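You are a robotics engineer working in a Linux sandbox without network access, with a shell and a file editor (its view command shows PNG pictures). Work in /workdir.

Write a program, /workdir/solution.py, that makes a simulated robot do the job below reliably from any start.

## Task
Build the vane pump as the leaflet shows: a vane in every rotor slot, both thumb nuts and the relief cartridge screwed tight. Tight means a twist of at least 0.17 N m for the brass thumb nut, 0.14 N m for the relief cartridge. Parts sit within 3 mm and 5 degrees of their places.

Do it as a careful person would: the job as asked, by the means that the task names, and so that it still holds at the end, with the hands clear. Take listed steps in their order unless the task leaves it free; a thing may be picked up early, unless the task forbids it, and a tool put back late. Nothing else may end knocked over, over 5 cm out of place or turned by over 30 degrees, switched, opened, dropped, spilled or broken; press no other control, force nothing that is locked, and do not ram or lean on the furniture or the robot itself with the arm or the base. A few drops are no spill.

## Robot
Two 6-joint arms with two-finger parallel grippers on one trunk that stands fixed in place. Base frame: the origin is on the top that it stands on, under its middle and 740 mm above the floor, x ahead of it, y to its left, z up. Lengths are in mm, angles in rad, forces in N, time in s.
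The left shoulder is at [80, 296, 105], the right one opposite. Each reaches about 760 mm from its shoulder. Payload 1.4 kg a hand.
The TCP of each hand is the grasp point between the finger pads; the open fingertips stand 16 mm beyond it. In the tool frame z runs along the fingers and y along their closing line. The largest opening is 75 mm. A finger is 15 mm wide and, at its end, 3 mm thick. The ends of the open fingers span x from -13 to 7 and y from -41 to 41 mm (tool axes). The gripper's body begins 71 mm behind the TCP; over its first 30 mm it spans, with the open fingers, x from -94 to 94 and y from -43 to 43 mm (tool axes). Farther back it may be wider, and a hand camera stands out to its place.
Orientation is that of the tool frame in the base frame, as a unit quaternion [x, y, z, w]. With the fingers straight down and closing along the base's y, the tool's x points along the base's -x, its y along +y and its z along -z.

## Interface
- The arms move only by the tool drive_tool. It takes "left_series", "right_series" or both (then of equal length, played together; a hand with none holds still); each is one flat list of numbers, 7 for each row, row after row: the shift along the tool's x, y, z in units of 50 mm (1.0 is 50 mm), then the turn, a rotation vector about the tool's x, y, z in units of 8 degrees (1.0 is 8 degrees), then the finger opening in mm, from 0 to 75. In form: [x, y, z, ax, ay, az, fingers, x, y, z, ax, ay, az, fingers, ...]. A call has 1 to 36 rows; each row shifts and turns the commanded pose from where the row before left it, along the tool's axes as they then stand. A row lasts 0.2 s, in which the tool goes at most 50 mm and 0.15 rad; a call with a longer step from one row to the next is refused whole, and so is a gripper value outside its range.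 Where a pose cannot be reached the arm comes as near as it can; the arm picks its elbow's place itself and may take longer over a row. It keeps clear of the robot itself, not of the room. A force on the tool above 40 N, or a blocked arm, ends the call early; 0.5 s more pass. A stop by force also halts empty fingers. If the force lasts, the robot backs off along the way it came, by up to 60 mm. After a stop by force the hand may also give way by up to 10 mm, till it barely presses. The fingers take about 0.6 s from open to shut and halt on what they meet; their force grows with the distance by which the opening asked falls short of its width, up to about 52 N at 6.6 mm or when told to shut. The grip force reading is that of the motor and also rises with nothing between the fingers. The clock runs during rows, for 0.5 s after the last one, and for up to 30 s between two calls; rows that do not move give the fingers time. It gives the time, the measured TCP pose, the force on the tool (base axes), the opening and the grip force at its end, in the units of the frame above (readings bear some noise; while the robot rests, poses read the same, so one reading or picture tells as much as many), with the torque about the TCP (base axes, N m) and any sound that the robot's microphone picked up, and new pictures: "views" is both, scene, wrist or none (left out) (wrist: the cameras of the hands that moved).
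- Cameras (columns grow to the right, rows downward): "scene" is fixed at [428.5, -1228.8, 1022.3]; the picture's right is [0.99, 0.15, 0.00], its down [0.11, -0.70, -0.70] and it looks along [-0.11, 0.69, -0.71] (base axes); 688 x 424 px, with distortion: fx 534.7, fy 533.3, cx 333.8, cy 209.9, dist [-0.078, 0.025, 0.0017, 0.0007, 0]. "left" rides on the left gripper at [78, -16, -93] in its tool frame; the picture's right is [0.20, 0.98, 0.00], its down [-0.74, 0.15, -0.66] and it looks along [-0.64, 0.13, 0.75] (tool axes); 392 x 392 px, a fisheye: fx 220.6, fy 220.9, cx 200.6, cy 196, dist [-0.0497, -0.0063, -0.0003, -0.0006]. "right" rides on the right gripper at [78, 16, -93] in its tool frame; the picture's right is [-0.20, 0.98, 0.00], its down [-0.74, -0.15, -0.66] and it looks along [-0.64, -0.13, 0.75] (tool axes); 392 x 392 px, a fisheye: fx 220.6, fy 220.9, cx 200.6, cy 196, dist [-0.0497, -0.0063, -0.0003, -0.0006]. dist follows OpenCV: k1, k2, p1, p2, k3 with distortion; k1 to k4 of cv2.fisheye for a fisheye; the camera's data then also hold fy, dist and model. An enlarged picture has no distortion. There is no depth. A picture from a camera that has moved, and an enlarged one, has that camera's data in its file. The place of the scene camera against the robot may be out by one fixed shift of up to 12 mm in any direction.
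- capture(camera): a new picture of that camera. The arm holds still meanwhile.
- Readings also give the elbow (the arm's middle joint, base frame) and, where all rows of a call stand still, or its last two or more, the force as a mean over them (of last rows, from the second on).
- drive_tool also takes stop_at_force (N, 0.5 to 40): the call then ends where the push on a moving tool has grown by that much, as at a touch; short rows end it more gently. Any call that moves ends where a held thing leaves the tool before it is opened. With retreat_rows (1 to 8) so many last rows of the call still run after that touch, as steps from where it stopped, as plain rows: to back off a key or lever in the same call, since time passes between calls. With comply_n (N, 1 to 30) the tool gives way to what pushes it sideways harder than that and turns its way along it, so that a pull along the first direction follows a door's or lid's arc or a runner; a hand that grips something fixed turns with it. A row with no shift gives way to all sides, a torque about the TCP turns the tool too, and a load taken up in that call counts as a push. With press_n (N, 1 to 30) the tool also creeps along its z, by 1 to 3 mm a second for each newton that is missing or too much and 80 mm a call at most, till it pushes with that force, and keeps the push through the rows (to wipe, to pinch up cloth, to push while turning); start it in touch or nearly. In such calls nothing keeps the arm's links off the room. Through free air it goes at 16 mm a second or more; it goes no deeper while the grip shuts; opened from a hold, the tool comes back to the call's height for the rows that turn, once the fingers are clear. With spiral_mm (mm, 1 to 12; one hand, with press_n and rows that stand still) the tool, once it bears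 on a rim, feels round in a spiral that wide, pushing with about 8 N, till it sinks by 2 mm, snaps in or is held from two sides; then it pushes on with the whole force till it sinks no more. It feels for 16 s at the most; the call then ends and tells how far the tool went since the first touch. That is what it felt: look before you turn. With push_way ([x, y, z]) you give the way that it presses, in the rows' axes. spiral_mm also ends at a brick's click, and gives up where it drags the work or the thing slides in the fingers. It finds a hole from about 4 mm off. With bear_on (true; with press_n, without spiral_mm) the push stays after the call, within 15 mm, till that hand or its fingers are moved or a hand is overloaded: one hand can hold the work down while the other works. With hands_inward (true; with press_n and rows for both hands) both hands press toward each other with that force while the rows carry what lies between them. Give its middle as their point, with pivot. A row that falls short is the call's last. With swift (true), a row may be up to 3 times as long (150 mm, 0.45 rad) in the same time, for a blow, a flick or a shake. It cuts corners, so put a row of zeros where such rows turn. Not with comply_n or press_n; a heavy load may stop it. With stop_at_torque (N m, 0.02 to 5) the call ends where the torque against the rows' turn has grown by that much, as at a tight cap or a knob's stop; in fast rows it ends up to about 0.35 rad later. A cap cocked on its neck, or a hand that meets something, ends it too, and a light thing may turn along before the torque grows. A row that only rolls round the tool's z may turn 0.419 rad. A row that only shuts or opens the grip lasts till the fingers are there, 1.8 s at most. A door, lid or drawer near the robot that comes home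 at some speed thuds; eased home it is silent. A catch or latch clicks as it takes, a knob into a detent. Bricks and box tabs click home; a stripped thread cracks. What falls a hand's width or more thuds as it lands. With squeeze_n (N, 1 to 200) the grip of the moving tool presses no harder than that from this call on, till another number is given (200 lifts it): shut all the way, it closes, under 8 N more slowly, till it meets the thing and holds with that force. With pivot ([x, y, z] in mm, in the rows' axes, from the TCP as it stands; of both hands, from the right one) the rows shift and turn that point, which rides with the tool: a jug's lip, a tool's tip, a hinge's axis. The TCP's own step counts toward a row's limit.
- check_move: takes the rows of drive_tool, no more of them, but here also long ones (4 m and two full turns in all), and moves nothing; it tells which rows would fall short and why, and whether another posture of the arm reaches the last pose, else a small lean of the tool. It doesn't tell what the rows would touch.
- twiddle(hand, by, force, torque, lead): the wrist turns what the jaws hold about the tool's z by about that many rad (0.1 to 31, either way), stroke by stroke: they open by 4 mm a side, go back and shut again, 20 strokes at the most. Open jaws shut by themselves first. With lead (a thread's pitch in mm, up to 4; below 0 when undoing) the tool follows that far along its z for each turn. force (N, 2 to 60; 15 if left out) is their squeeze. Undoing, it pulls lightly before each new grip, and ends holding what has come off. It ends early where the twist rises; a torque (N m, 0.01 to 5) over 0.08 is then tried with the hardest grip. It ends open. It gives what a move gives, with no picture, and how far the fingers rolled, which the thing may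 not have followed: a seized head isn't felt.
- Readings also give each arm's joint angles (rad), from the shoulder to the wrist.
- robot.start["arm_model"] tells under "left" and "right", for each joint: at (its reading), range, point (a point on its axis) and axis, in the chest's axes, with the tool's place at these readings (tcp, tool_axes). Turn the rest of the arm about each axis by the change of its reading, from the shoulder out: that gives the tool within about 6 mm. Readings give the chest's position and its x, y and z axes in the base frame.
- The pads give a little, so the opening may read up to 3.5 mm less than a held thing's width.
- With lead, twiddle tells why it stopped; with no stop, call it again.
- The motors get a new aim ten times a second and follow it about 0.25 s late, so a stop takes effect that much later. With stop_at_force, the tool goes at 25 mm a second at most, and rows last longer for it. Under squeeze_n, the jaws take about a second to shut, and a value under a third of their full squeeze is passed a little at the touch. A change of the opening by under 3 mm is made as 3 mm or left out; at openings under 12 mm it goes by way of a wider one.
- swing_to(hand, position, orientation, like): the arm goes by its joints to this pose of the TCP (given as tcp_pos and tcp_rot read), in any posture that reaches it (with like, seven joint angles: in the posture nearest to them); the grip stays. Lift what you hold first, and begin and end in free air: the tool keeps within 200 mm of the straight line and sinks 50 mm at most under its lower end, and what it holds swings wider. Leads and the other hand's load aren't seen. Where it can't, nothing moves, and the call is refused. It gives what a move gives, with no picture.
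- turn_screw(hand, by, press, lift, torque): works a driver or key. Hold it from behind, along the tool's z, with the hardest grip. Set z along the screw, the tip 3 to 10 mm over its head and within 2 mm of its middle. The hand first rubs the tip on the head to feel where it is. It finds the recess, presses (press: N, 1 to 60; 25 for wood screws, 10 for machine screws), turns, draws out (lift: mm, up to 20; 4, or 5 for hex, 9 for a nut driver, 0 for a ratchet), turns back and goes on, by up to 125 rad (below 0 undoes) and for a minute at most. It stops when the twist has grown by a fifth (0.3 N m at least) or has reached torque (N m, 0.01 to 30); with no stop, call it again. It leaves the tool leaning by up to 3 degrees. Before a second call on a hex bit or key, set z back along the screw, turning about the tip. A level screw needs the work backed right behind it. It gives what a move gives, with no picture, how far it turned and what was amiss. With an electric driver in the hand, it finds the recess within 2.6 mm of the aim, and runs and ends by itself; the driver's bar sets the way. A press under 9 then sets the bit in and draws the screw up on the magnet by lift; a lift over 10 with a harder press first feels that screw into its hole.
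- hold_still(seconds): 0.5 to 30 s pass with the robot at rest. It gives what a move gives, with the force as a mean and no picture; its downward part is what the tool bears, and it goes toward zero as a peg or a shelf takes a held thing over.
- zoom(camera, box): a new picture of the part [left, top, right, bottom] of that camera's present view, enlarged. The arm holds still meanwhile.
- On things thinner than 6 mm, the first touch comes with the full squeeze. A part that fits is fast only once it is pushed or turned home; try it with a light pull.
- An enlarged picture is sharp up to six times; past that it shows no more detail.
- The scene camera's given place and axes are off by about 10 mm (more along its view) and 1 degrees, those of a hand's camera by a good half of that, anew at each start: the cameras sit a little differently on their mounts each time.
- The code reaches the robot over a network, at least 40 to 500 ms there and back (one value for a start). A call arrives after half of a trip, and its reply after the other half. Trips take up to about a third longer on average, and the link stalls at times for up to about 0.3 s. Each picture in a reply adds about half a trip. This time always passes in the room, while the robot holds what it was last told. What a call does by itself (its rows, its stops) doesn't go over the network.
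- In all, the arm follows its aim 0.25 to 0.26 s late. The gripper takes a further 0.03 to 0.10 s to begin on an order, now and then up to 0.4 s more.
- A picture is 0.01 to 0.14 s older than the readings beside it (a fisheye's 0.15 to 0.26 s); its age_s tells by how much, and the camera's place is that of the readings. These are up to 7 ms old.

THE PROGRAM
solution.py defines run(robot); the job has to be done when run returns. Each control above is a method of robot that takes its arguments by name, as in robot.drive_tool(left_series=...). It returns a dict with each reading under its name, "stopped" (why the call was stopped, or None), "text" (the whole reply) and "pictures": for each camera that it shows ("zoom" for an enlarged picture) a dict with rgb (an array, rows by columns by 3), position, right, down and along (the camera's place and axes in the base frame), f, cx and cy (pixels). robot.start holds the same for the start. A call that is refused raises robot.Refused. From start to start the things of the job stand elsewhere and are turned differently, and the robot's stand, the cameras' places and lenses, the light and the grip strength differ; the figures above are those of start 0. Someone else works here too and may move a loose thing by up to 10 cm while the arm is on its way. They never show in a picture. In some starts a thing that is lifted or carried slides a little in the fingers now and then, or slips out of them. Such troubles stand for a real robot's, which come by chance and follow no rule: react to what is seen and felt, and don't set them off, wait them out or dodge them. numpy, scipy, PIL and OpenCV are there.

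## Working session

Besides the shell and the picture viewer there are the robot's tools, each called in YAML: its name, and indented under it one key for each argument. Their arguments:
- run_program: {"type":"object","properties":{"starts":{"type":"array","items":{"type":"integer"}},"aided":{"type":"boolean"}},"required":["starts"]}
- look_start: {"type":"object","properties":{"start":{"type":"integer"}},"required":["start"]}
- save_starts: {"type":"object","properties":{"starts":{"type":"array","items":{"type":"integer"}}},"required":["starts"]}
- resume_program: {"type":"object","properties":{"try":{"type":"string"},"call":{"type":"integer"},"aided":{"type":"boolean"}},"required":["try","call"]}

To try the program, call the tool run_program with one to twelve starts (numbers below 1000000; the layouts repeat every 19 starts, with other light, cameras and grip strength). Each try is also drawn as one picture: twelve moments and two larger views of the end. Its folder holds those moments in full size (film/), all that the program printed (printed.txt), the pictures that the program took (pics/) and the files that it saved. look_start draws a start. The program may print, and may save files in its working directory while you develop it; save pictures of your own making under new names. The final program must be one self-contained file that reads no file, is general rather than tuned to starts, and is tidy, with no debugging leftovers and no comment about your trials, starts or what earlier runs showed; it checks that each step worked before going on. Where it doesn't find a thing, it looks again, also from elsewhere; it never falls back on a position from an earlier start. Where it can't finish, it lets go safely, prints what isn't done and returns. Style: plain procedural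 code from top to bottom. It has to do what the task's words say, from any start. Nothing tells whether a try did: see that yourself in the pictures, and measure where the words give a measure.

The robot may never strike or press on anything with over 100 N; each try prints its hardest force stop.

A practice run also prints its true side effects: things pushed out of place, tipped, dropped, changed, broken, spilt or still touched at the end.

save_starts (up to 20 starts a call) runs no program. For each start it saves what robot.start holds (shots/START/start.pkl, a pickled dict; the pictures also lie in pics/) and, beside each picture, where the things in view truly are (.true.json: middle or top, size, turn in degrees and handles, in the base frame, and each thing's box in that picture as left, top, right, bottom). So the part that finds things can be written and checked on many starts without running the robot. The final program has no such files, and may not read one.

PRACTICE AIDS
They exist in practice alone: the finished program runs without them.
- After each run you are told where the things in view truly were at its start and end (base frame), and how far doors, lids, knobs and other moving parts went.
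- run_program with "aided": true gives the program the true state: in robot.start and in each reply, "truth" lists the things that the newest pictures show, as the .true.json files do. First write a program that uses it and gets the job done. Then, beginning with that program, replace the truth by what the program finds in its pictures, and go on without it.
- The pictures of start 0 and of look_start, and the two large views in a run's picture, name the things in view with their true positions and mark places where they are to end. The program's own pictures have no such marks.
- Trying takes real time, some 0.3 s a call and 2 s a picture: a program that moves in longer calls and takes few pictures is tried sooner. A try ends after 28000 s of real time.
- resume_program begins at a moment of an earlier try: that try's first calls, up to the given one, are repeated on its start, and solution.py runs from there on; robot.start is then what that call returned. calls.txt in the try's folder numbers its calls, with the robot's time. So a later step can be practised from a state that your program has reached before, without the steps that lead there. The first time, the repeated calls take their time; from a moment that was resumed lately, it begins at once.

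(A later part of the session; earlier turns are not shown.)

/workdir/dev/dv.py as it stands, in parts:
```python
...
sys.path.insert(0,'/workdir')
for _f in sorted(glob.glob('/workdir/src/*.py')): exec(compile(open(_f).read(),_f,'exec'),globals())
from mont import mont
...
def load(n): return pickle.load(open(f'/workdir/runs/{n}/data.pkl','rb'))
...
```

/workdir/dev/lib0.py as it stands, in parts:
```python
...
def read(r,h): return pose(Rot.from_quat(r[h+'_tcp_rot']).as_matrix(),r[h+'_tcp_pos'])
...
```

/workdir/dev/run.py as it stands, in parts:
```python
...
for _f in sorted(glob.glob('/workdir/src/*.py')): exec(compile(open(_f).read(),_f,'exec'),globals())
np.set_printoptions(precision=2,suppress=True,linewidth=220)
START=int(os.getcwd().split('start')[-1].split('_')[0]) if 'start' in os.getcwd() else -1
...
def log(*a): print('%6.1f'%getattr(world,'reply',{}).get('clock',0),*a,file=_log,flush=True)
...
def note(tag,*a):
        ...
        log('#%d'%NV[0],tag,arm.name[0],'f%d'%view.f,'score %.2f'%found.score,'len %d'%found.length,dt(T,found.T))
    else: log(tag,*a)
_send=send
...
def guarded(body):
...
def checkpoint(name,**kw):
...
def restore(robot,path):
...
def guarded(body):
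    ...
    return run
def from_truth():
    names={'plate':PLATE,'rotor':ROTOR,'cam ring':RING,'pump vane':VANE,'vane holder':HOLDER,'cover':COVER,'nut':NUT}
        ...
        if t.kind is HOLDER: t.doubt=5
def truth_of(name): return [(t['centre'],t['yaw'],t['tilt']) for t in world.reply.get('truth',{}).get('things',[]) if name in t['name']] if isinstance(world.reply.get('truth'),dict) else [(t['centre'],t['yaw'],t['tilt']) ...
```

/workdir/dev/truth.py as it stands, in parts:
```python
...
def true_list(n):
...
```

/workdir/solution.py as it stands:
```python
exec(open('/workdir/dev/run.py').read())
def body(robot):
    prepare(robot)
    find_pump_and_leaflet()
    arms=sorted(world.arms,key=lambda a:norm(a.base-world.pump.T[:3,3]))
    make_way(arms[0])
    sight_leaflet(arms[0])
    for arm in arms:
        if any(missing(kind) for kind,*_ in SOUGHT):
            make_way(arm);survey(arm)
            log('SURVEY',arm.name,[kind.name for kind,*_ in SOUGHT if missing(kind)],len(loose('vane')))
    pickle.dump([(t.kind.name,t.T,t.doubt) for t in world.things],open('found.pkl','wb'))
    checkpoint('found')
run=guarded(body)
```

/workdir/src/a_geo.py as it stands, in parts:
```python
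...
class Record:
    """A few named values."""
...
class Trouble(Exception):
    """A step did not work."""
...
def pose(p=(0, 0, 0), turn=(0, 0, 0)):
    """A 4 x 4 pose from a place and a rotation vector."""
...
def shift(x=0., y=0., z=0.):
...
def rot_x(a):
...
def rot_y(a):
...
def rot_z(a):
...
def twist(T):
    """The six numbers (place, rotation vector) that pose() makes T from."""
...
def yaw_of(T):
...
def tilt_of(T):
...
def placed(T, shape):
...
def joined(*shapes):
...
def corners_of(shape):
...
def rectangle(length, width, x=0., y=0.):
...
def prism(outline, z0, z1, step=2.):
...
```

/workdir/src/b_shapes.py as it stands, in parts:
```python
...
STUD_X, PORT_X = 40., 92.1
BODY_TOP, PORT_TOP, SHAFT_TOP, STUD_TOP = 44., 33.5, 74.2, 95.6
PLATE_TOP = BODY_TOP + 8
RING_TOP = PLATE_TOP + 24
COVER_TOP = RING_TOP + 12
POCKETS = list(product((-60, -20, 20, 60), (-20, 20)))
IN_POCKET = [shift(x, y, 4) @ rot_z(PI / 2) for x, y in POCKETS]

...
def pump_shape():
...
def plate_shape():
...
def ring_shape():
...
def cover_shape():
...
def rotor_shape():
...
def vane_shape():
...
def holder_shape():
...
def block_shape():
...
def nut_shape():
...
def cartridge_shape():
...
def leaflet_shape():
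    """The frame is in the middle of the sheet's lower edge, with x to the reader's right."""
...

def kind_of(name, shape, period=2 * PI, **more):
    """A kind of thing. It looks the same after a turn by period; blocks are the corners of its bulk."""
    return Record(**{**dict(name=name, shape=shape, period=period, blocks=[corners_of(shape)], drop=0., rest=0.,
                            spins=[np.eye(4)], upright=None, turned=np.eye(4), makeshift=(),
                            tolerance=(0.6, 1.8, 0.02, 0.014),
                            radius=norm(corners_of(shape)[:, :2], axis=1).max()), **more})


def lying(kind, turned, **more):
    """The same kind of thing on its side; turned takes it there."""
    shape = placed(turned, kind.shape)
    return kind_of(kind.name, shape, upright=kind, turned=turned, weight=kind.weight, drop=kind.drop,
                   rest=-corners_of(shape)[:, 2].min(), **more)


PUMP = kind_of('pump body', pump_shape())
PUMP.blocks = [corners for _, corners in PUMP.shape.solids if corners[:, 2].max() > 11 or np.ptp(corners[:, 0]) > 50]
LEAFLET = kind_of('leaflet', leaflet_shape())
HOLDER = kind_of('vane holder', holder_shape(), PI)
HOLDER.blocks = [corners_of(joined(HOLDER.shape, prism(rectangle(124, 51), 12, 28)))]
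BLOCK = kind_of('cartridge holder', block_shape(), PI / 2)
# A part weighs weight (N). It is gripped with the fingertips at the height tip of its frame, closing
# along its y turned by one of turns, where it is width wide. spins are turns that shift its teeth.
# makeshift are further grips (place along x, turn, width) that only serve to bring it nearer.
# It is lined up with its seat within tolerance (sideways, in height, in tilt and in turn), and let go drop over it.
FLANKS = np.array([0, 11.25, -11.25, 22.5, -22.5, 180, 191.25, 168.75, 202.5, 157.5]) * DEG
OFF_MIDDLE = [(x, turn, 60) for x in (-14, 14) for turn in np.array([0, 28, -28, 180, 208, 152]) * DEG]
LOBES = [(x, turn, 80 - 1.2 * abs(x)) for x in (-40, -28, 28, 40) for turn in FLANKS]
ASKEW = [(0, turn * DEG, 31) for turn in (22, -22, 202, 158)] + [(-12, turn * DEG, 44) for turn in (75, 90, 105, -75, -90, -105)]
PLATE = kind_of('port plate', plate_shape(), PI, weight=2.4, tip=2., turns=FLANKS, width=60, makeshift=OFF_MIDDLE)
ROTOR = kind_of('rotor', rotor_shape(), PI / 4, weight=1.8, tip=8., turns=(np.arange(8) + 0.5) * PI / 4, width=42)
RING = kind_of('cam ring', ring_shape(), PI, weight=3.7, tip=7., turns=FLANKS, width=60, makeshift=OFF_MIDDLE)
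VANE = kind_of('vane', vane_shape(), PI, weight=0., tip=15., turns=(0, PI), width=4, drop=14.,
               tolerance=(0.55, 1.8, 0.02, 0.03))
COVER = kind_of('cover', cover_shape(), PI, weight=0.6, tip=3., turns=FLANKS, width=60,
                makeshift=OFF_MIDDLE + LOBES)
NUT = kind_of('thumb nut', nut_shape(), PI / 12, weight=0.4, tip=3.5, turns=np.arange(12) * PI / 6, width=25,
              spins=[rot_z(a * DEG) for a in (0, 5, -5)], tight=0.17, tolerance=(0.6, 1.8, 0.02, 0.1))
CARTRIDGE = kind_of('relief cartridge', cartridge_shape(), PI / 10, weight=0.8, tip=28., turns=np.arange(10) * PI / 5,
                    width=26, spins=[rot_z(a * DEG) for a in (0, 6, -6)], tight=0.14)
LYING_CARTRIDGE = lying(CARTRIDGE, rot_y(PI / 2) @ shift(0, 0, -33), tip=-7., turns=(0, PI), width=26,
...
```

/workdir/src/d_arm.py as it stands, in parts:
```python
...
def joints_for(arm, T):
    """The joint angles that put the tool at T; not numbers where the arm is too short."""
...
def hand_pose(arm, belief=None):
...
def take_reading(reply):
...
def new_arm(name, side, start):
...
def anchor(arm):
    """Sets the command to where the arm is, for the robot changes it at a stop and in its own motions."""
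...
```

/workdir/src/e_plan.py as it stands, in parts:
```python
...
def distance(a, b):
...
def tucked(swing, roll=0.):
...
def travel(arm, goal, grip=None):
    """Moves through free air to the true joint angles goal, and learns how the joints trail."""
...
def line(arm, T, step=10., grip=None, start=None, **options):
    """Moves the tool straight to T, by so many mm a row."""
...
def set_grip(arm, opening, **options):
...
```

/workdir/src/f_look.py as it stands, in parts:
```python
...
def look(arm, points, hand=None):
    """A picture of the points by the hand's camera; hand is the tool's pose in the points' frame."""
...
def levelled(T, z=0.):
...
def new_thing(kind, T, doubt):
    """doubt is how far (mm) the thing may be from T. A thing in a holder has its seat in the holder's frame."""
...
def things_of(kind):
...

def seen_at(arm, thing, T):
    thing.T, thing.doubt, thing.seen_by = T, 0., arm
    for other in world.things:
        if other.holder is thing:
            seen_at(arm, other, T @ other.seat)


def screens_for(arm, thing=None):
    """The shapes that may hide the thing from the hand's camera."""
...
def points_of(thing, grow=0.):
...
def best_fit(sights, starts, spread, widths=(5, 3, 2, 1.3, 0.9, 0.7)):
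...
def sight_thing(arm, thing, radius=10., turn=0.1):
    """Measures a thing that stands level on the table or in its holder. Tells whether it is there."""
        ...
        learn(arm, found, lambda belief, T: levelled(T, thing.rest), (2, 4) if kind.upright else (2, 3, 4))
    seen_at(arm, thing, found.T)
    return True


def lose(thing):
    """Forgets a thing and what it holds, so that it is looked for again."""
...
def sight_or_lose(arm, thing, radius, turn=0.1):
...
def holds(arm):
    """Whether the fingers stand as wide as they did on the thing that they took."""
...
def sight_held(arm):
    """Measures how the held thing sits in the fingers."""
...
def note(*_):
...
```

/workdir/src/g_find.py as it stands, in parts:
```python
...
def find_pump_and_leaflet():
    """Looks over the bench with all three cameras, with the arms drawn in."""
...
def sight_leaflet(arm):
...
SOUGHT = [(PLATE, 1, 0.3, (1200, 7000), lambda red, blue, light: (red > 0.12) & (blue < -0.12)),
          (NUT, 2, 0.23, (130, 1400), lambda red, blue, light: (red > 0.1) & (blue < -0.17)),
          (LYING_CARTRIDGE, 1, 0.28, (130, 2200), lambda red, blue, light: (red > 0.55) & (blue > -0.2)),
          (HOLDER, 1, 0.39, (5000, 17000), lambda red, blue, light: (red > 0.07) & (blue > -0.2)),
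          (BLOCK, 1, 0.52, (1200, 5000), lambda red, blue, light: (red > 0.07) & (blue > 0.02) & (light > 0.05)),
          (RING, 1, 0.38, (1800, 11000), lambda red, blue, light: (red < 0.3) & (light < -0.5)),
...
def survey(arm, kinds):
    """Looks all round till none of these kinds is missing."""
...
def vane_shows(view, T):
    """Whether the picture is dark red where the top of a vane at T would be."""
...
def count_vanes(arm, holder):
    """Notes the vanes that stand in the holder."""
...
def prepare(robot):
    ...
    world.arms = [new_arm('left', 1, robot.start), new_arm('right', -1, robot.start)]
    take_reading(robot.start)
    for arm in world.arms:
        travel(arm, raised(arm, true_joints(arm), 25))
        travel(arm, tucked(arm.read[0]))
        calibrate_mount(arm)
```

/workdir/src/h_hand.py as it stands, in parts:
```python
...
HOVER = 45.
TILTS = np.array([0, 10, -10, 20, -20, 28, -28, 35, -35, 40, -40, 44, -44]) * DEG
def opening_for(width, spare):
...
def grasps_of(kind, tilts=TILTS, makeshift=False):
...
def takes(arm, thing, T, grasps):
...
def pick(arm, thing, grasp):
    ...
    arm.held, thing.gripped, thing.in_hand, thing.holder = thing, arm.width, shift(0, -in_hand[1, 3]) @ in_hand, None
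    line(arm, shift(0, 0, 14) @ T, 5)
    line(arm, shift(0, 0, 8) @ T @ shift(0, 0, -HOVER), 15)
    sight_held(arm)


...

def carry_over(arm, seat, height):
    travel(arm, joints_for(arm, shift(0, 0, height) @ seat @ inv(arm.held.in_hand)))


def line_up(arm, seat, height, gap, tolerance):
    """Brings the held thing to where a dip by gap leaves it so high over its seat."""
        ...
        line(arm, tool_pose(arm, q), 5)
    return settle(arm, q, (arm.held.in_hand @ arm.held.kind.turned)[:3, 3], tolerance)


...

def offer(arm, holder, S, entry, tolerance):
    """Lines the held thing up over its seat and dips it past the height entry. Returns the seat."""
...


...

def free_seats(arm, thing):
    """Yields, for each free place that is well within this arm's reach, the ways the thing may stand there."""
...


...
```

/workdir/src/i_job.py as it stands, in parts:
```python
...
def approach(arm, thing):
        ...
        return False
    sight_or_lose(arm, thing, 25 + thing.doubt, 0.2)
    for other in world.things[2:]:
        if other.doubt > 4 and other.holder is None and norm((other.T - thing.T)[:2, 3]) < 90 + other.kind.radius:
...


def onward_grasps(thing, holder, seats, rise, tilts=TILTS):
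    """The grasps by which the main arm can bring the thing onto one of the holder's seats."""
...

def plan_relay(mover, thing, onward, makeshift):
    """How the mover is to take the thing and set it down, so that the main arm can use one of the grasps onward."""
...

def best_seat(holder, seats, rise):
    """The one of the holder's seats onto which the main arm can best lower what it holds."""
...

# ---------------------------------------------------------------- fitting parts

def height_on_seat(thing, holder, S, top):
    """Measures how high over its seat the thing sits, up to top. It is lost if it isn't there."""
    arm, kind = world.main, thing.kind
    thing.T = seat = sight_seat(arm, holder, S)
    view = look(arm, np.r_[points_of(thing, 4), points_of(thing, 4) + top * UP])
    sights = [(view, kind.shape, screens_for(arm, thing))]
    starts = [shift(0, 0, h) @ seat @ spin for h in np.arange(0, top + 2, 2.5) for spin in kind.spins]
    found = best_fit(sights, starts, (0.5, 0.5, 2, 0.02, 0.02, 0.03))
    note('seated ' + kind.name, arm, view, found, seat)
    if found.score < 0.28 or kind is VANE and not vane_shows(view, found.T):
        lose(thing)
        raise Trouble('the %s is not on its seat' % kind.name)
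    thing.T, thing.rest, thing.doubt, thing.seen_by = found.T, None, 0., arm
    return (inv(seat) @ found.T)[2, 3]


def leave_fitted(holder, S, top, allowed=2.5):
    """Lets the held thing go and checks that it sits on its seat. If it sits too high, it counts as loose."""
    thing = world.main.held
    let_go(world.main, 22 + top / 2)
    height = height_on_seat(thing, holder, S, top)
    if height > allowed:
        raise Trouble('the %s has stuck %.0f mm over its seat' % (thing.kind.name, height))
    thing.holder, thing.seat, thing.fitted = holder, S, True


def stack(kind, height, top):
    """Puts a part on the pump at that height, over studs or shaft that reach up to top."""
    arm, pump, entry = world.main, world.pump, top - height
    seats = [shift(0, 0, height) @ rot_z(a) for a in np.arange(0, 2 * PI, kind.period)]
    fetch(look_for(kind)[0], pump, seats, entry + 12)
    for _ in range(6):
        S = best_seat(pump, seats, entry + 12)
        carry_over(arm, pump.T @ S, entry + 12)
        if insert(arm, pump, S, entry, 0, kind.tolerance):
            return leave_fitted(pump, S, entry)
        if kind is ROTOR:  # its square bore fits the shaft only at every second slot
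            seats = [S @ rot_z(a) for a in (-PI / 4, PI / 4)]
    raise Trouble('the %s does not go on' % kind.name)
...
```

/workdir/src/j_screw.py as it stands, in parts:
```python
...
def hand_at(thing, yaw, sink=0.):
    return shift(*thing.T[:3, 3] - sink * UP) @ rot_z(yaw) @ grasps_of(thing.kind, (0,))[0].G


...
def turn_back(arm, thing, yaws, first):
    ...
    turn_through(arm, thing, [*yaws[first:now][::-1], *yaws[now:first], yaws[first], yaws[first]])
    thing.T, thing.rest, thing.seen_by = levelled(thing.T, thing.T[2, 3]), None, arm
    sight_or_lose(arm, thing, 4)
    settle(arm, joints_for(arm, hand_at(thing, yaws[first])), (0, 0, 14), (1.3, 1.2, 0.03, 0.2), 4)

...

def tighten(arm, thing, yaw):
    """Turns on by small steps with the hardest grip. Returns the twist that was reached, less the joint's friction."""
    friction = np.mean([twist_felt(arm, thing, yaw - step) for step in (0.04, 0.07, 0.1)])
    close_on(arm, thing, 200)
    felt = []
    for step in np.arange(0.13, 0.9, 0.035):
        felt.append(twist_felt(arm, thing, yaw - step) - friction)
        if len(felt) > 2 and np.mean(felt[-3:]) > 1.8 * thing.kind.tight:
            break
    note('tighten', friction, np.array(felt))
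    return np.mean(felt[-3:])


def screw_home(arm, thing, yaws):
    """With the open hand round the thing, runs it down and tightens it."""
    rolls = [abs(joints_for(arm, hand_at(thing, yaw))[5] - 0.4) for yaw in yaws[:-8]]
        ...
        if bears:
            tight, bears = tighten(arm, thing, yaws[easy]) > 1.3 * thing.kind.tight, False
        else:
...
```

```bash
cd /workdir; python - <<'E'
def sub(f,a,b,n=1):
    f='/workdir/src/'+f
    s=open(f).read(); assert s.count(a)>=1,(f,a); open(f,'w').write(s.replace(a,b) if n==0 else s.replace(a,b,n))
def cut(f,a,b,new):
    f='/workdir/src/'+f
    s=open(f).read(); i=s.index(a); j=s.index(b,i) if b else len(s); open(f,'w').write(s[:i]+new+s[j:])
cut('b_shapes.py','def kind_of(',None,'''def kind_of(name, shape, period=2 * PI, **more):
    """A kind of thing. It looks the same after a turn by period; blocks are the corners of its bulk."""
    usual = dict(name=name, shape=shape, period=period, blocks=[corners_of(shape)], rest=0., spins=[np.eye(4)],
                 radius=norm(corners_of(shape)[:, :2], axis=1).max(), upright=None, turned=np.eye(4), makeshift=(),
                 tolerance=(0.6, 1.8, 0.02, 0.014), drop=0., tight=0.)
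    return Record(**{**usual, **more})


def lying(kind, turned, **more):
    """The same kind of thing on its side; turned takes it there."""
    shape = placed(turned, kind.shape)
    same = {name: vars(kind)[name] for name in ('weight', 'tolerance', 'entry', 'drop')}
    return kind_of(kind.name, shape, upright=kind, turned=turned, rest=-corners_of(shape)[:, 2].min(), **same, **more)


PUMP = kind_of('pump body', pump_shape())
PUMP.blocks = [corners for _, corners in PUMP.shape.solids if corners[:, 2].max() > 11 or np.ptp(corners[:, 0]) > 50]
LEAFLET = kind_of('leaflet', leaflet_shape())
HOLDER = kind_of('vane holder', holder_shape(), PI)
HOLDER.blocks = [corners_of(joined(HOLDER.shape, prism(rectangle(124, 51), 12, 28)))]
BLOCK = kind_of('cartridge holder', block_shape(), PI / 2)

# A part weighs weight (N). It is gripped with the fingertips at the height tip of its frame, closing
# along its y turned by one of turns, where it is width wide; makeshift are further grips (place along
# x, turn, width) that only serve to bring it nearer. spins are turns that shift its teeth. It begins to
# go on at the height entry over its seat, lined up within tolerance (sideways, in height, in tilt and
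# in turn), and is let go at the height drop. If it has a thread, it is tight at the twist tight (N m).
FLANKS = np.array([0, 11.25, -11.25, 22.5, -22.5, 180, 191.25, 168.75, 202.5, 157.5]) * DEG
OFF_MIDDLE = [(x, turn, 60) for x in (-14, 14) for turn in np.array([0, 28, -28, 180, 208, 152]) * DEG]
LOBES = [(x, turn, 80 - 1.2 * abs(x)) for x in (-40, -28, 28, 40) for turn in FLANKS]
ASKEW = ([(0, turn * DEG, 31) for turn in (22, -22, 202, 158)]
         + [(-12, turn * DEG, 44) for turn in (75, 90, 105, -75, -90, -105)])
PLATE = kind_of('port plate', plate_shape(), PI, weight=2.4, tip=2., turns=FLANKS, width=60, makeshift=OFF_MIDDLE,
                entry=STUD_TOP - BODY_TOP)
ROTOR = kind_of('rotor', rotor_shape(), PI / 4, weight=1.8, tip=8., turns=(np.arange(8) + 0.5) * PI / 4, width=42,
                entry=SHAFT_TOP - PLATE_TOP)
RING = kind_of('cam ring', ring_shape(), PI, weight=3.7, tip=7., turns=FLANKS, width=60, makeshift=OFF_MIDDLE,
               entry=STUD_TOP - PLATE_TOP)
VANE = kind_of('vane', vane_shape(), PI, weight=0., tip=15., turns=(0, PI), width=4, entry=24., drop=14.,
               tolerance=(0.55, 1.8, 0.02, 0.03))
COVER = kind_of('cover', cover_shape(), PI, weight=0.6, tip=3., turns=FLANKS, width=60, makeshift=OFF_MIDDLE + LOBES,
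                entry=STUD_TOP - RING_TOP)
NUT = kind_of('thumb nut', nut_shape(), PI / 12, weight=0.4, tip=3.5, turns=np.arange(12) * PI / 6, width=25,
              spins=[rot_z(a * DEG) for a in (0, 5, -5)], entry=STUD_TOP - COVER_TOP, drop=7., tight=0.17,
              tolerance=(0.6, 1.8, 0.02, 0.1))
CARTRIDGE = kind_of('relief cartridge', cartridge_shape(), PI / 10, weight=0.8, tip=28., turns=np.arange(10) * PI / 5,
                    width=26, spins=[rot_z(a * DEG) for a in (0, 6, -6)], entry=PORT_TOP - PORT_FOOT, drop=6.,
                    tight=0.14, tolerance=(0.7, 1.8, 0.02, 0.1))
LYING_CARTRIDGE = lying(CARTRIDGE, rot_y(PI / 2) @ shift(0, 0, -33), tip=-7., turns=(0, PI), width=26,
                        spins=[rot_x(a * DEG) for a in (0, 6, -6)], makeshift=ASKEW)
''')
sub('b_shapes.py',"BODY_TOP, PORT_TOP, SHAFT_TOP, STUD_TOP = 44., 33.5, 74.2, 95.6","BODY_TOP, PORT_FOOT, PORT_TOP, SHAFT_TOP, STUD_TOP = 44., 18.8, 33.5, 74.2, 95.6")
sub('f_look.py','''def seen_at(arm, thing, T):
    thing.T, thing.doubt, thing.seen_by = T, 0., arm
    for other in world.things:
        if other.holder is thing:
            seen_at(arm, other, T @ other.seat)
''','''def seen_at(arm, thing, T, doubt=0.):
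    thing.T, thing.doubt, thing.seen_by = T, doubt, arm
    for other in world.things:
        if other.holder is thing:
            seen_at(arm, other, T @ other.seat, doubt)
''')
sub('f_look.py',"    seen_at(arm, thing, found.T)\n    return True\n\n\ndef lose","    seen_at(arm, thing, found.T, max(0., (norm((view.T - T)[:3, 3]) - 220) / 35))\n    return True\n\n\ndef lose")
sub('h_hand.py','''    line(arm, shift(0, 0, 14) @ T, 5)
    line(arm, shift(0, 0, 8) @ T @ shift(0, 0, -HOVER), 15)
''','''    if thing.rest is None:
        line(arm, shift(0, 0, thing.kind.entry + 10) @ T, 5)
    else:
        line(arm, shift(0, 0, 14) @ T, 5)
        line(arm, shift(0, 0, 8) @ T @ shift(0, 0, -HOVER), 15)
''')
cut('h_hand.py','def offer(','def free_seats','''def offer(arm, holder, S, entry):
    """Lines the held thing up over the holder's seat S and dips it past the height entry. Returns the seat."""
    arm.held.holder, arm.held.seat = holder, S
    for _ in range(4):
        sight_held(arm)
        seat, before = sight_seat(arm, holder, S), arm.read
        miss = line_up(arm, seat, entry, 3.5)
        note('lined', 'miss %.1f' % miss, twist(inv(seat) @ hand_pose(arm) @ arm.held.in_hand), 'moved %.1f' % distance(before, arm.read))
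        if distance(before, arm.read) < 1.5:
            break
    dip(arm, height_over(arm, seat) - entry + 6)
    note('dipped', twist(inv(seat) @ hand_pose(arm) @ arm.held.in_hand), 'entry', entry, world.reply[arm.name + '_contact_force'])
    return seat


def insert(arm, holder, S, entry, depth):
    """Brings the held thing into its seat, from the height entry down to depth.

    Tells whether it has gone in. If not, it is lifted again.
    """
    seat, last = offer(arm, holder, S, entry), entry - 0.5
    while depth + 2.3 < (height := height_over(arm, seat)) < last - 1:
        if entry - depth < 11:
            dip(arm, height - depth + 1.5)
        else:
            lower_to(arm, seat, max(height - 15, depth - 1.5))
        note('lowered', twist(inv(seat) @ hand_pose(arm) @ arm.held.in_hand), world.reply[arm.name + '_contact_force'])
        last = height
    if height > depth + 2.3:
        lower_to(arm, seat, entry + 9)
    return height <= depth + 2.3


def set_down(arm, seat):
    """Puts the held thing on the table, or a vane into a pocket of the holder."""
    thing = arm.held
    carry_over(arm, seat, 30)
    if thing.kind is VANE:
        holder = things_of(HOLDER)[0]
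        S = inv(holder.T) @ seat
        if not any(insert(arm, holder, S, 8, 0) for _ in range(3)):
            raise Trouble('the vane does not go into a pocket')
    else:
        lower_to(arm, seat, 10, 8)
        dip_till_borne(arm, seat)
    note('set down', twist(inv(seat) @ hand_pose(arm) @ thing.in_hand))
    let_go(arm, 30)
    thing.rest, thing.doubt, thing.seen_by = seat[2, 3], 3., arm


''')
sub('h_hand.py',"def line_up(arm, seat, height, gap, tolerance):","def line_up(arm, seat, height, gap):")
sub('h_hand.py',"(arm.held.in_hand @ arm.held.kind.turned)[:3, 3], tolerance)","(arm.held.in_hand @ arm.held.kind.turned)[:3, 3], arm.held.kind.tolerance)")
sub('h_hand.py',"def carry_over(arm, seat, height):\n","def carry_over(arm, seat, height):\n    arm.held.holder = None\n")
sub('i_job.py','''    sight_or_lose(arm, thing, 25 + thing.doubt, 0.2)
''','''    if not sight_thing(arm, thing, 25 + thing.doubt, 0.2):
        if norm((hand_pose(arm) @ arm.mount - thing.T)[:3, 3]) > 370:
            return False
        lose(thing)
        raise Trouble('the %s is not where it was' % thing.kind.name)
''')
cut('i_job.py','def onward_grasps','def plan_relay','''def onward_grasps(thing, holder, seats):
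    """The grasps by which the main arm can bring the thing onto one of the holder's seats."""
    seats, grasps = [holder.T @ S for S in seats], grasps_of(thing.kind, (0,) if thing.kind is NUT else TILTS)
    return [put for grasp in grasps for put in islice(puts(world.main, thing, seats, thing.kind.entry + 12, [grasp]), 1)]


''')
cut('i_job.py','def best_seat','# ---------------------------------------------------------------- fitting','''def fetch(thing, holder, seats):
    """Gets the thing into the main hand, by a grasp that serves for one of the holder's seats."""
    arm = world.main
    make_way(arm)
    onward = onward_grasps(thing, holder, seats)
    for _ in range(4):
        if thing.seen_by is not world.helper or any(takes(arm, thing, thing.T, onward)):
            approach(arm, thing.holder or thing)
        for take in takes(arm, thing, thing.T, onward):
            note('plan', thing.kind.name, 'tilt', 180 - tilt_of(take.G) / DEG, joints_for(arm, thing.T @ take.G), joints_for(arm, take.seat @ take.G))
            make_way(arm)
            return pick(arm, thing, take)
        relay(thing, onward)
    raise Trouble('the %s does not come within reach' % thing.kind.name)


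''')
cut('i_job.py','# ---------------------------------------------------------------- fitting',None,'''# ---------------------------------------------------------------- fitting parts

def fitted(kind):
    return [thing for thing in things_of(kind) if thing.fitted]


def fitted_at(kind, S):
    return next((thing for thing in fitted(kind) if norm((thing.seat - S)[:2, 3]) < 5), None)


def height_on_seat(thing):
    """Measures how high over its seat the thing sits. It is lost if it isn't there."""
    arm, kind = world.main, thing.kind
    seat = sight_seat(arm, thing.holder, thing.seat)
    view = look(arm, np.r_[points_of(thing, 4), points_of(thing, 4) + kind.entry * UP])
    starts = [shift(0, 0, h) @ seat @ spin for h in np.arange(0, kind.entry + 2, 2.5) for spin in kind.spins]
    found = best_fit([(view, kind.shape, screens_for(arm, thing))], starts, (0.5, 0.5, 2, 0.02, 0.02, 0.03))
    note('seated ' + kind.name, arm, view, found, seat)
    if found.score < 0.28 or kind is VANE and not vane_shows(view, found.T):
        lose(thing)
        raise Trouble('the %s is not on its seat' % kind.name)
    thing.T, thing.rest = found.T, None
    return (inv(seat) @ found.T)[2, 3]


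def leave_on_seat():
    """Lets the held thing go and checks that it sits on its seat. If it sits too high, it counts as loose."""
    thing = world.main.held
    let_go(world.main, 22 + thing.kind.entry / 2)
    thing.kind, thing.seat = thing.kind.upright or thing.kind, thing.seat @ thing.kind.turned
    height = height_on_seat(thing)
    if height > 2.5 + thing.kind.drop * (thing.kind.tight > 0):
        thing.holder = None
        raise Trouble('the %s has stuck %.0f mm over its seat' % (thing.kind.name, height))
    thing.fitted = True


def fit_part(thing, holder, seats):
    """Fetches the thing and puts it on one of the holder's seats."""
    arm, kind = world.main, thing.kind
    seats = [S @ inv(kind.turned) for S in seats]
    fetch(thing, holder, seats)
    for _ in range(6):
        put = next(puts(arm, thing, [holder.T @ S for S in seats], kind.entry + 12, [present_grasp(arm)], -1), None)
        if put is None:
            raise Trouble('the %s cannot be fitted as it sits in the fingers' % kind.name)
        S = min(seats, key=lambda S: norm(holder.T @ S - put.seat))
        carry_over(arm, put.seat, kind.entry + 12)
        if insert(arm, holder, S, kind.entry, kind.drop):
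            return leave_on_seat()
        if kind is ROTOR:  # its square bore fits the shaft only at every second slot
            seats = [S @ rot_z(a) for a in (-PI / 4, PI / 4)]
    raise Trouble('the %s does not go into its place' % kind.name)


def stack(kind, height):
    """Puts a part on the pump at that height, over the studs or the shaft."""
    if not fitted(kind):
        fit_part(look_for(kind)[0], world.pump, [shift(0, 0, height) @ rot_z(a) for a in np.arange(0, 6, kind.period)])


def loose_vanes():
    """The vanes that are still to be fitted."""
    if not loose(VANE):
        holder = look_for(HOLDER)[0]
        holder.doubt = max(holder.doubt, 5)
        for arm in (world.main, world.helper):
            if not loose(VANE) and approach(arm, holder):
                count_vanes(arm, holder)
    if not loose(VANE):
        raise Trouble('no more vanes are to be seen')
    return loose(VANE)


def fit_vane(number):
    """Puts a vane into one of the rotor's empty slots, so that the others stay easy to fill."""
    if len(fitted(VANE)) >= number:
        return
    rotor, vanes = fitted(ROTOR)[0], loose_vanes()
    slots = [[S, S @ rot_z(PI)] for S in IN_SLOT if not fitted_at(VANE, S)]
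    make_way(world.main)
    onward = [onward_grasps(vanes[0], rotor, seats) for seats in slots]
    best = [[next(takes(world.main, vane, vane.T, grasps), None) for grasps in onward] for vane in vanes]
    prices = np.array([[take.price if take else 99 for take in row] for row in best])
    i, j = min(zip(*linear_sum_assignment(prices)), key=lambda pair: prices[pair])
    fit_part(vanes[i], rotor, slots[j])
''')
sub('b_shapes.py',"IN_POCKET = [","IN_SLOT = [rot_z(k * PI / 4) @ shift(15.5) for k in range(8)]\nIN_POCKET = [")
sub('j_screw.py','''    return shift(*thing.T[:3, 3] - sink * UP) @ rot_z(yaw) @ grasps_of(thing.kind, (0,))[0].G
''','''    G = grasps_of(thing.kind, (0,))[0].G if thing.in_hand is None else inv(thing.in_hand)
    return shift(*thing.T[:3, 3] - sink * UP) @ rot_z(yaw) @ G
''')
sub('j_screw.py',"    thing.T, thing.rest, thing.seen_by = levelled(thing.T, thing.T[2, 3]), None, arm\n","")
sub('j_screw.py',"(0, 0, 14), (1.3, 1.2, 0.03, 0.2), 4)","(0, 0, 14), (1.5, 1.3, 0.035, 0.2), 4)")
cut('j_screw.py','def tighten','def screw_home','''def tighten(arm, thing, yaw):
    """Turns on by small steps with the hardest grip. Returns the twist that was reached, less the joint's friction."""
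    friction = min(np.mean([twist_felt(arm, thing, yaw - step) for step in (0.04, 0.07, 0.1)]), 0.1)
    close_on(arm, thing, 200)
    felt, most = [], 0
    for step in np.arange(0.13, 0.9, 0.035):
        felt.append(twist_felt(arm, thing, yaw - step) - friction)
        most = max(most, sum(felt[-3:]) / 3)
        if most > 2 * thing.kind.tight:
            break
    note('tighten', friction, np.array(felt))
    return most


''')
sub('j_screw.py',"> 1.3 * thing.kind.tight","> 1.4 * thing.kind.tight")
open('/workdir/src/j_screw.py','a').write('''

def screw_tight(thing):
    """Screws a thing that stands on its thread down to its seat."""
    arm = world.main
    make_way(arm)
    thing.T = thing.holder.T @ thing.seat
    yaws = stroke_yaws(arm, thing)
    travel(arm, joints_for(arm, hand_at(thing, yaws[0], -35)), opening_for(thing.kind.width, 7))
    height_on_seat(thing)
    line(arm, hand_at(thing, yaws[0]), 6)
    screw_home(arm, thing, yaws)
    lift(arm, 30)
    if height_on_seat(thing) > 2.5:
        raise Trouble('the %s has not gone all the way down' % thing.kind.name)


def start_nut(S):
    """Sets a nut on its stud and turns it till a pull shows that the thread has caught."""
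    arm, pump = world.main, world.pump
    nut = min(look_for(NUT), key=lambda nut: norm(nut.T[:3, 3] - arm.base))
    fetch(nut, pump, [S @ rot_z(a) for a in NUT.turns])
    for _ in range(4):
        nut.T = pump.T @ S
        yaws = stroke_yaws(arm, nut)
        start = S @ rot_z(yaws[0] - yaw_of(pump.T))
        carry_over(arm, pump.T @ start, NUT.entry + 12)
        seat = offer(arm, pump, start, NUT.entry)
        nut.T = shift(0, 0, height_over(arm, seat)) @ seat
        turn_through(arm, nut, yaws[1:], 1.5)
        before = height_over(arm, seat)
        dip(arm, -7)
        note('pulled', before, height_over(arm, seat))
        if height_over(arm, seat) < before + 2.5 and holds(arm):
            return leave_on_seat()
        lift(arm, 10)
    raise Trouble('the thread of the thumb nut does not catch')


def fit_nut(x):
    S = shift(x, 0, COVER_TOP)
    if not fitted_at(NUT, S):
        start_nut(S)
    screw_tight(fitted_at(NUT, S))


def fit_cartridge():
    if not fitted(CARTRIDGE):
        seats = [shift(PORT_X, 0, PORT_FOOT) @ rot_z(k * PI / 8) for k in range(16)]
        fit_part(look_for(CARTRIDGE)[0], world.pump, seats)
    screw_tight(fitted(CARTRIDGE)[0])
''')
open('/workdir/src/k_run.py','w').write('''

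# ---------------------------------------------------------------- the job

def look_round():
    """Finds the pump, chooses the arm that builds it, and finds the parts."""
    if not world.things:
        find_pump_and_leaflet()
    world.main, world.helper = sorted(world.arms, key=lambda arm: norm(arm.base - world.pump.T[:3, 3]))
    make_way(world.main)
    sight_leaflet(world.main)
    kinds = [kind for kind, *_ in SOUGHT]
    for arm in (world.main, world.helper):
        if any(map(missing, kinds)):
            make_way(arm)
            survey(arm, kinds)


def free_hand(arm):
    """After trouble: empties the hand without dropping anything, and draws it clear."""
    anchor(arm)
    thing = arm.held
    if thing is None:
        if arm.grip == 0:
            set_grip(arm, arm.width + 14)
        if hand_pose(arm)[2, 3] < 140:
            lift(arm, 35)
        return
    if thing.holder is not None and holds(arm):
        seat = thing.holder.T @ thing.seat
        lower_to(arm, seat, thing.kind.entry + 12)
        if height_over(arm, seat) > thing.kind.entry + 4:
            thing.holder = None
    if thing.holder is not None and thing.holder.kind is not HOLDER:
        leave_on_seat()
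    elif holds(arm):
        put_back(arm)
    else:
        lose(release(arm))
        lift(arm, 35)


def attempt(step, *arguments):
    """Does a step, and does it again after trouble. Tells whether it worked."""
    for again in range(7):
        try:
            for arm in world.arms if again else ():
                free_hand(arm)
            step(*arguments)
            return True
        except (Trouble, world.robot.Refused, ValueError) as trouble:
            note('TROUBLE', trouble)
            print('Trouble: %s.' % trouble)
    return False


def withdraw():
    for arm in world.arms:
        free_hand(arm)
    for arm in world.arms:
        park(arm)


STEPS = [('getting the arms ready', ready_arms), ('finding the parts', look_round),
         ('port plate', stack, PLATE, BODY_TOP), ('rotor', stack, ROTOR, PLATE_TOP), ('cam ring', stack, RING, PLATE_TOP),
         *[('vane %d' % number, fit_vane, number) for number in range(1, 9)], ('cover', stack, COVER, RING_TOP),
         ('first thumb nut', fit_nut, -STUD_X), ('second thumb nut', fit_nut, STUD_X), ('relief cartridge', fit_cartridge)]


def run(robot):
    prepare(robot)
    to_do = list(STEPS)
    while to_do and attempt(*to_do[0][1:]):
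        to_do.pop(0)
    attempt(withdraw)
    print('Not done: %s.' % ', '.join(name for name, *_ in to_do) if to_do else 'The pump is built.')
''')
sub('g_find.py','''    take_reading(robot.start)
    for arm in world.arms:
''','''    take_reading(robot.start)


def ready_arms():
    for arm in world.arms:
''')
E
cat > dev/t21.py <<'E'
exec(open('/workdir/dev/dv.py').read())
exec(open('/workdir/dev/truth.py').read())
PL=pickle.load(open('/workdir/dev/pl.pkl','rb'))
PL[7]=(pose((322,-180,0),(0,0,-45*DEG)),pose((523,-108,0),(0,0,-36*DEG)))
PL[16]=PL[11]
def tl(G): return round(180-tilt_of(G)/DEG)
KN={k.name:k for k,*_ in SOUGHT}
def setup(n):
    st=pickle.load(open(f'/workdir/shots/{n}/start.pkl','rb'))
    world.things=[];world.belief=np.zeros(21);world.arms=[new_arm('left',1,st),new_arm('right',-1,st)];take_reading(st)
    for a in world.arms: a.read=a.aim=tucked(a.side*.5);a.play*=0
    P=levelled(PL[n][0]);world.pump=new_thing(PUMP,P,0);world.leaflet=new_thing(LEAFLET,levelled(PL[n][1]),10)
    world.main,world.helper=sorted(world.arms,key=lambda a:norm(a.base-P[:3,3]))
    for name,x,y,yaw in true_list(n):
        if name=='vane': continue
        k=KN[name];T=pose((x,y,k.rest),(0,0,yaw*DEG))
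        if k is LYING_CARTRIDGE: T=T@rot_z(PI)@shift(12)
        t=new_thing(k,T,1)
        if k is HOLDER:
            for S in IN_POCKET:
                v=new_thing(VANE,T@S,0);v.holder,v.seat=t,S
def go(thing,holder,seats,out):
    arm=world.main
    seats=[S@inv(thing.kind.turned) for S in seats]
    onward=onward_grasps(thing,holder,seats)
    c=next(takes(arm,thing,thing.T,onward),None);nm=thing.kind.name.split()[-1][:4]
    if c is None:
        for ms in (False,True):
            r=min(filter(None,[plan_relay(m,thing,onward,ms) for m in world.arms]),key=lambda p:p.price,default=None)
            if r: break
        if r is None: out.append(nm+':NONE%s'%thing.T[:2,3]);thing.fitted=True;return
        c=next(takes(arm,thing,r.put.seat,onward))
        out.append('%s:%s%s%d>%d'%(nm,r.mover.name[0].upper(),'*w%d*'%r.put.width if ms else '',tl(r.put.G),tl(c.G)))
    else: out.append('%s:%d'%(nm if thing.kind is not VANE else 'v',tl(c.G)))
    S=inv(holder.T)@c.seat@thing.kind.turned
    thing.kind=thing.kind.upright or thing.kind
    thing.T=holder.T@S;thing.fitted=True;thing.doubt=0;thing.holder=holder;thing.seat=S
    if thing.kind.tight:
        try: out[-1]+='(%.1f)'%np.ptp(stroke_yaws(arm,thing))
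        except Trouble: out[-1]+='(NOROOM)'
if __name__=='__main__':
  for n in ([int(a) for a in sys.argv[1:]] or sorted(PL)):
    setup(n);t0=time.time();out=[];pump=world.pump
    for k,h in ((PLATE,BODY_TOP),(ROTOR,PLATE_TOP),(RING,PLATE_TOP)):
        go(loose(k)[0],pump,[shift(0,0,h)@rot_z(a) for a in np.arange(0,6,k.period)],out)
    rotor=things_of(ROTOR)[0]
    while loose(VANE):
        vanes=loose(VANE);slots=[[S,S@rot_z(PI)] for S in IN_SLOT if not any(v.holder is rotor and norm((v.seat-S)[:2,3])<5 for v in fitted(VANE))]
        onward=[onward_grasps(vanes[0],rotor,s) for s in slots]
        best=[[next(takes(world.main,v,v.T,g),None) for g in onward] for v in vanes]
        prices=np.array([[t.price if t else 99 for t in row] for row in best])
        i,j=min(zip(*linear_sum_assignment(prices)),key=lambda p:prices[p])
        go(vanes[i],rotor,slots[j],out)
    go(loose(COVER)[0],pump,[shift(0,0,RING_TOP)@rot_z(a) for a in (0,PI)],out)
    for x,t in zip((-40,40),loose(NUT)): go(t,pump,[shift(x,0,COVER_TOP)@rot_z(a*PI/6) for a in range(12)],out)
    go(loose(CARTRIDGE)[0],pump,[shift(PORT_X,0,PORT_FOOT)@rot_z(a*PI/8) for a in range(16)],out)
    print(n,' '.join(out),'%.0fs'%(time.time()-t0),flush=True)
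E
python dev/t21.py 2>&1 | tail -25
```

```text
Traceback (most recent call last):
  File "/workdir/dev/t21.py", line 55, in <module>
    for x,t in zip((-40,40),loose(NUT)): go(t,pump,[shift(x,0,COVER_TOP)@rot_z(a*PI/6) for a in range(12)],out)
                                         ~~^^^^^^^^^^^^^^^^^^^^^^^^^^^^^^^^^^^^^^^^^^^^^^^^^^^^^^^^^^^^^^^^^^^^
  File "/workdir/dev/t21.py", line 39, in go
    try: out[-1]+='(%.1f)'%np.ptp(stroke_yaws(arm,thing))
                                  ~~~~~~~~~~~^^^^^^^^^^^
  File "/workdir/src/j_screw.py", line 13, in stroke_yaws
    room = room_for(arm, opening_for(thing.kind, 7), [thing], 0)
                         ~~~~~~~~~~~^^^^^^^^^^^^^^^
  File "/workdir/src/h_hand.py", line 11, in opening_for
    return min(75., max(13., width + 2 * spare))
                             ~~~~~~^~~~~~~~~~~
TypeError: unsupported operand type(s) for +: 'Record' and 'int'
```

```bash
cd /workdir; sed -i 's/opening_for(thing.kind, 7)/opening_for(thing.kind.width, 7)/' src/j_screw.py; python dev/t21.py 2>&1 | tail -25
```

```text
0 plat:0 roto:0 ring:0 v:0 v:0 v:0 v:10 v:10 v:10 v:10 v:20 cove:L*w32*0>0 nut:R20>0(4.2) nut:0(4.2) cart:R0>40(2.4) 17s
1 plat:20 roto:0 ring:20 v:0 v:0 v:0 v:0 v:0 v:0 v:10 v:20 cove:L0>0 nut:0(4.1) nut:0(4.1) cart:R0>35(1.2) 18s
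2 plat:0 roto:0 ring:0 v:0 v:0 v:0 v:0 v:0 v:0 v:0 v:0 cove:28 nut:R28>0(4.1) nut:0(4.2) cart:35(1.8) 13s
3 plat:0 roto:0 ring:0 v:0 v:10 v:10 v:10 v:10 v:20 v:20 v:20 cove:10 nut:0(4.1) nut:R40>0(4.1) cart:NONE[ 600.6  -329.37] 13s
4 plat:0 roto:0 ring:0 v:0 v:0 v:0 v:0 v:0 v:0 v:0 v:0 cove:L0>0 nut:0(4.2) nut:0(4.2) cart:44(2.5) 10s
5 plat:0 roto:0 ring:0 v:0 v:0 v:0 v:0 v:0 v:0 v:0 v:0 cove:28 nut:R28>0(4.2) nut:R28>0(4.1) cart:44(2.3) 11s
7 plat:0 roto:0 ring:0 v:0 v:0 v:0 v:0 v:0 v:0 v:0 v:0 cove:0 nut:R20>0(4.2) nut:0(4.1) cart:R*w31*40>40(2.5) 13s
8 plat:0 roto:0 ring:10 v:0 v:0 v:0 v:0 v:0 v:10 v:10 v:20 cove:0 nut:0(4.2) nut:0(4.2) cart:R*w44*44>35(2.5) 10s
9 plat:10 roto:0 ring:0 v:0 v:0 v:0 v:10 v:10 v:10 v:28 vane:R28>0 cove:L0>0 nut:0(4.1) nut:0(4.2) cart:35(1.4) 13s
10 plat:0 roto:0 ring:0 v:0 v:0 v:0 v:0 v:0 v:0 v:0 v:10 cove:35 nut:0(4.2) nut:0(4.2) cart:44(1.6) 10s
11 plat:0 roto:0 ring:0 v:0 v:0 v:0 v:0 v:0 v:0 v:0 v:0 cove:20 nut:0(4.1) nut:R0>0(4.1) cart:R35>35(1.7) 12s
12 plat:0 roto:0 ring:0 v:0 v:0 v:0 v:0 v:0 v:0 v:10 v:10 cove:0 nut:0(4.2) nut:R35>0(4.2) cart:R10>35(2.4) 12s
13 plat:0 roto:28 ring:10 v:0 v:0 v:0 v:0 v:0 v:0 v:0 v:10 cove:0 nut:R20>0(4.1) nut:0(4.1) cart:R44>35(2.2) 14s
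15 plat:0 roto:0 ring:0 v:0 v:0 v:0 v:0 v:0 v:10 v:10 v:20 cove:L0>0 nut:0(4.1) nut:R40>0(4.1) cart:R0>40(2.2) 13s
16 plat:0 roto:0 ring:0 v:0 v:0 v:0 v:0 v:0 v:0 v:10 vane:R10>0 cove:NONE[758. 373.] nut:0(4.1) nut:R0>0(4.1) cart:L0>35(1.7) 15s
17 plat:0 roto:0 ring:35 v:0 v:0 v:0 v:0 v:0 v:0 v:0 v:0 cove:0 nut:0(4.2) nut:R20>0(4.2) cart:R10>35(2.5) 17s
18 plat:0 roto:0 ring:0 v:0 v:0 v:0 v:0 v:0 v:10 v:10 v:10 cove:10 nut:0(4.1) nut:0(4.1) cart:R10>40(2.5) 11s
```

```bash
cd /workdir; python - <<'E'
s=open('dev/run.py').read()
i=s.index('def from_truth');j=s.index('def truth_of')
s=s[:i]+s[j:]
s+='''
_attempt=attempt;_run=run;NSTEP=[0]
def attempt(step,*a):
    checkpoint('s%d'%NSTEP[0]);log('STEP',NSTEP[0],step.__name__,[getattr(x,'name',x) for x in a]);NSTEP[0]+=1
    return _attempt(step,*a)
_note=note
def note(tag,*a):
    _note(tag,*a)
    if tag=='TROUBLE': log('   ',' < '.join('%s:%d'%(f.name,f.lineno) for f in traceback.extract_tb(a[0].__traceback__)[::-1]))
def go_on(robot,path,last=99):
    restore(robot,path);k=NSTEP[0]=int(path.split('_s')[-1][:-4])
    for name,*st in STEPS[k:last+1]:
        if not attempt(*st): print('Not done',name);break
    attempt(withdraw)
'''
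s=s.replace("else: log(tag,*a)","elif tag=='red': log('red %.2f'%(a[0]/max(a[1],1)),*a)\n    else: log(tag,*a)")
open('dev/run.py','w').write(s)
open('solution.py','w').write('''exec(open('/workdir/dev/run.py').read())
run=guarded(_run)
''')
E
```

```text
(no output)
```

run_program:
  starts: [4,2]

```text
start 4: the program ran to its end; ended at 0 s after 0 calls; force stops 0; side effects: none; picture: runs/022_start4/film.png
truly, at the start (base frame, mm): bronze port plate middle [251.0, 63.0, 4.0], turned 125.0 degrees; cam ring middle [473.0, -144.0, 12.0], turned -141.0 degrees; slotted rotor middle [197.0, -105.0, 12.0], turned -162.0 degrees; pump vane middle [359.0, -368.0, 16.0], turned 15.0 degrees; pump vane middle [369.0, -407.0, 16.0], turned 15.0 degrees; pump vane middle [379.0, -445.0, 16.0], turned 15.0 degrees; pump vane middle [389.0, -484.0, 16.0], turned 15.0 degrees; pump vane middle [398.0, -358.0, 16.0], turned 15.0 degrees; pump vane middle [408.0, -396.0, 16.0], turned 15.0 degrees; pump vane middle [418.0, -435.0, 16.0], turned 15.0 degrees; pump vane middle [428.0, -474.0, 16.0], turned 15.0 degrees; clear pump cover middle [162.0, 194.0, 6.0], turned 7.0 degrees; brass thumb nut middle [317.0, -28.0, 7.0], turned -150.0 degrees; brass thumb nut middle [504.0, -237.0, 7.0], turned -51.0 degrees; relief cartridge middle [532.0, -473.0, 13.0], turned 45.0 degrees; vane holder middle [394.0, -421.0, 6.0], turned -75.0 degrees
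truly, at the end (base frame, mm): bronze port plate middle [251.0, 63.0, 4.0], turned 125.0 degrees; cam ring middle [473.0, -144.0, 12.0], turned -141.0 degrees; slotted rotor middle [197.0, -105.0, 12.0], turned -162.0 degrees; pump vane middle [359.0, -368.0, 16.0], turned 15.0 degrees; pump vane middle [369.0, -407.0, 16.0], turned 15.0 degrees; pump vane middle [379.0, -445.0, 16.0], turned 15.0 degrees; pump vane middle [389.0, -484.0, 16.0], turned 15.0 degrees; pump vane middle [398.0, -358.0, 16.0], turned 15.0 degrees; pump vane middle [408.0, -396.0, 16.0], turned 15.0 degrees; pump vane middle [418.0, -435.0, 16.0], turned 15.0 degrees; pump vane middle [428.0, -474.0, 16.0], turned 15.0 degrees; clear pump cover middle [162.0, 194.0, 6.0], turned 7.0 degrees; brass thumb nut middle [317.0, -28.0, 7.0], turned -150.0 degrees; brass thumb nut middle [504.0, -237.0, 7.0], turned -51.0 degrees; relief cartridge middle [532.0, -473.0, 13.0], turned 45.0 degrees; vane holder middle [394.0, -421.0, 6.0], turned -75.0 degrees
Traceback (most recent call last):
  File "<string>", line 74, in run
  File "/workdir/src/k_run.py", line 73, in run
    while to_do and attempt(*to_do[0][1:]):
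                    ~~~~~~~^^^^^^^^^^^^^^^
  File "<string>", line 82, in attempt
  File "<string>", line 64, in checkpoint
_pickle.PicklingError: Can't pickle <class '<run_path>.Record'>: import of module '<run_path>' failed

start 2: the program ran to its end; ended at 0 s after 0 calls; force stops 0; side effects: none; picture: runs/022_start2/film.png
truly, at the start (base frame, mm): bronze port plate middle [125.0, -64.0, 4.0], turned 153.0 degrees; cam ring middle [433.0, -156.0, 12.0], turned -148.0 degrees; slotted rotor middle [369.0, -14.0, 12.0], turned 106.0 degrees; pump vane middle [139.0, -426.0, 16.0], turned 33.0 degrees; pump vane middle [161.0, -460.0, 16.0], turned 33.0 degrees; pump vane middle [182.0, -493.0, 16.0], turned 33.0 degrees; pump vane middle [204.0, -527.0, 16.0], turned 33.0 degrees; pump vane middle [173.0, -404.0, 16.0], turned 33.0 degrees; pump vane middle [194.0, -438.0, 16.0], turned 33.0 degrees; pump vane middle [216.0, -472.0, 16.0], turned 33.0 degrees; pump vane middle [238.0, -505.0, 16.0], turned 33.0 degrees; clear pump cover middle [364.0, 178.0, 6.0], turned 66.0 degrees; brass thumb nut middle [98.0, -175.0, 7.0], turned 14.0 degrees; brass thumb nut middle [328.0, -386.0, 7.0], turned -163.0 degrees; relief cartridge middle [223.0, -640.0, 13.0], turned -35.0 degrees; vane holder middle [188.0, -466.0, 6.0], turned -57.0 degrees
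truly, at the end (base frame, mm): bronze port plate middle [125.0, -64.0, 4.0], turned 153.0 degrees; cam ring middle [433.0, -156.0, 12.0], turned -148.0 degrees; slotted rotor middle [369.0, -14.0, 12.0], turned 106.0 degrees; pump vane middle [139.0, -426.0, 16.0], turned 33.0 degrees; pump vane middle [161.0, -460.0, 16.0], turned 33.0 degrees; pump vane middle [182.0, -493.0, 16.0], turned 33.0 degrees; pump vane middle [204.0, -527.0, 16.0], turned 33.0 degrees; pump vane middle [173.0, -404.0, 16.0], turned 33.0 degrees; pump vane middle [194.0, -438.0, 16.0], turned 33.0 degrees; pump vane middle [216.0, -472.0, 16.0], turned 33.0 degrees; pump vane middle [238.0, -505.0, 16.0], turned 33.0 degrees; clear pump cover middle [364.0, 178.0, 6.0], turned 66.0 degrees; brass thumb nut middle [98.0, -175.0, 7.0], turned 14.0 degrees; brass thumb nut middle [328.0, -386.0, 7.0], turned -163.0 degrees; relief cartridge middle [223.0, -640.0, 13.0], turned -35.0 degrees; vane holder middle [188.0, -466.0, 6.0], turned -57.0 degrees
Traceback (most recent call last):
  File "<string>", line 74, in run
  File "/workdir/src/k_run.py", line 73, in run
    while to_do and attempt(*to_do[0][1:]):
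                    ~~~~~~~^^^^^^^^^^^^^^^
  File "<string>", line 82, in attempt
  File "<string>", line 64, in checkpoint
_pickle.PicklingError: Can't pickle <class '<run_path>.Record'>: import of module '<run_path>' failed
```

```bash
cd /workdir; python - <<'E'
line="import types;_m=types.ModuleType('recmod');_m.Record=Record;Record.__module__='recmod';sys.modules['recmod']=_m\n"
for f in ('dev/run.py','dev/dv.py'):
    s=open(f).read();i=s.index('np.set_printoptions');open(f,'w').write(s[:i]+line+s[i:])
E
python -m pyflakes --version 2>/dev/null; cat src/*.py > /tmp/all.py; python - <<'E'
import ast,builtins
t=ast.parse(open('/tmp/all.py').read())
names=set(dir(builtins))
for n in ast.walk(t):
    if isinstance(n,(ast.FunctionDef,ast.ClassDef)): names.add(n.name)
    elif isinstance(n,ast.Name) and isinstance(n.ctx,ast.Store): names.add(n.id)
    elif isinstance(n,ast.arg): names.add(n.arg)
    elif isinstance(n,ast.alias): names.add((n.asname or n.name).split('.')[0])
    elif isinstance(n,ast.ExceptHandler) and n.name: names.add(n.name)
used={n.id for n in ast.walk(t) if isinstance(n,ast.Name) and isinstance(n.ctx,ast.Load)}
print(used-names); print([n.name for n in t.body if isinstance(n,ast.FunctionDef) and n.name not in used])
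E
```

```text
set()
[]
```

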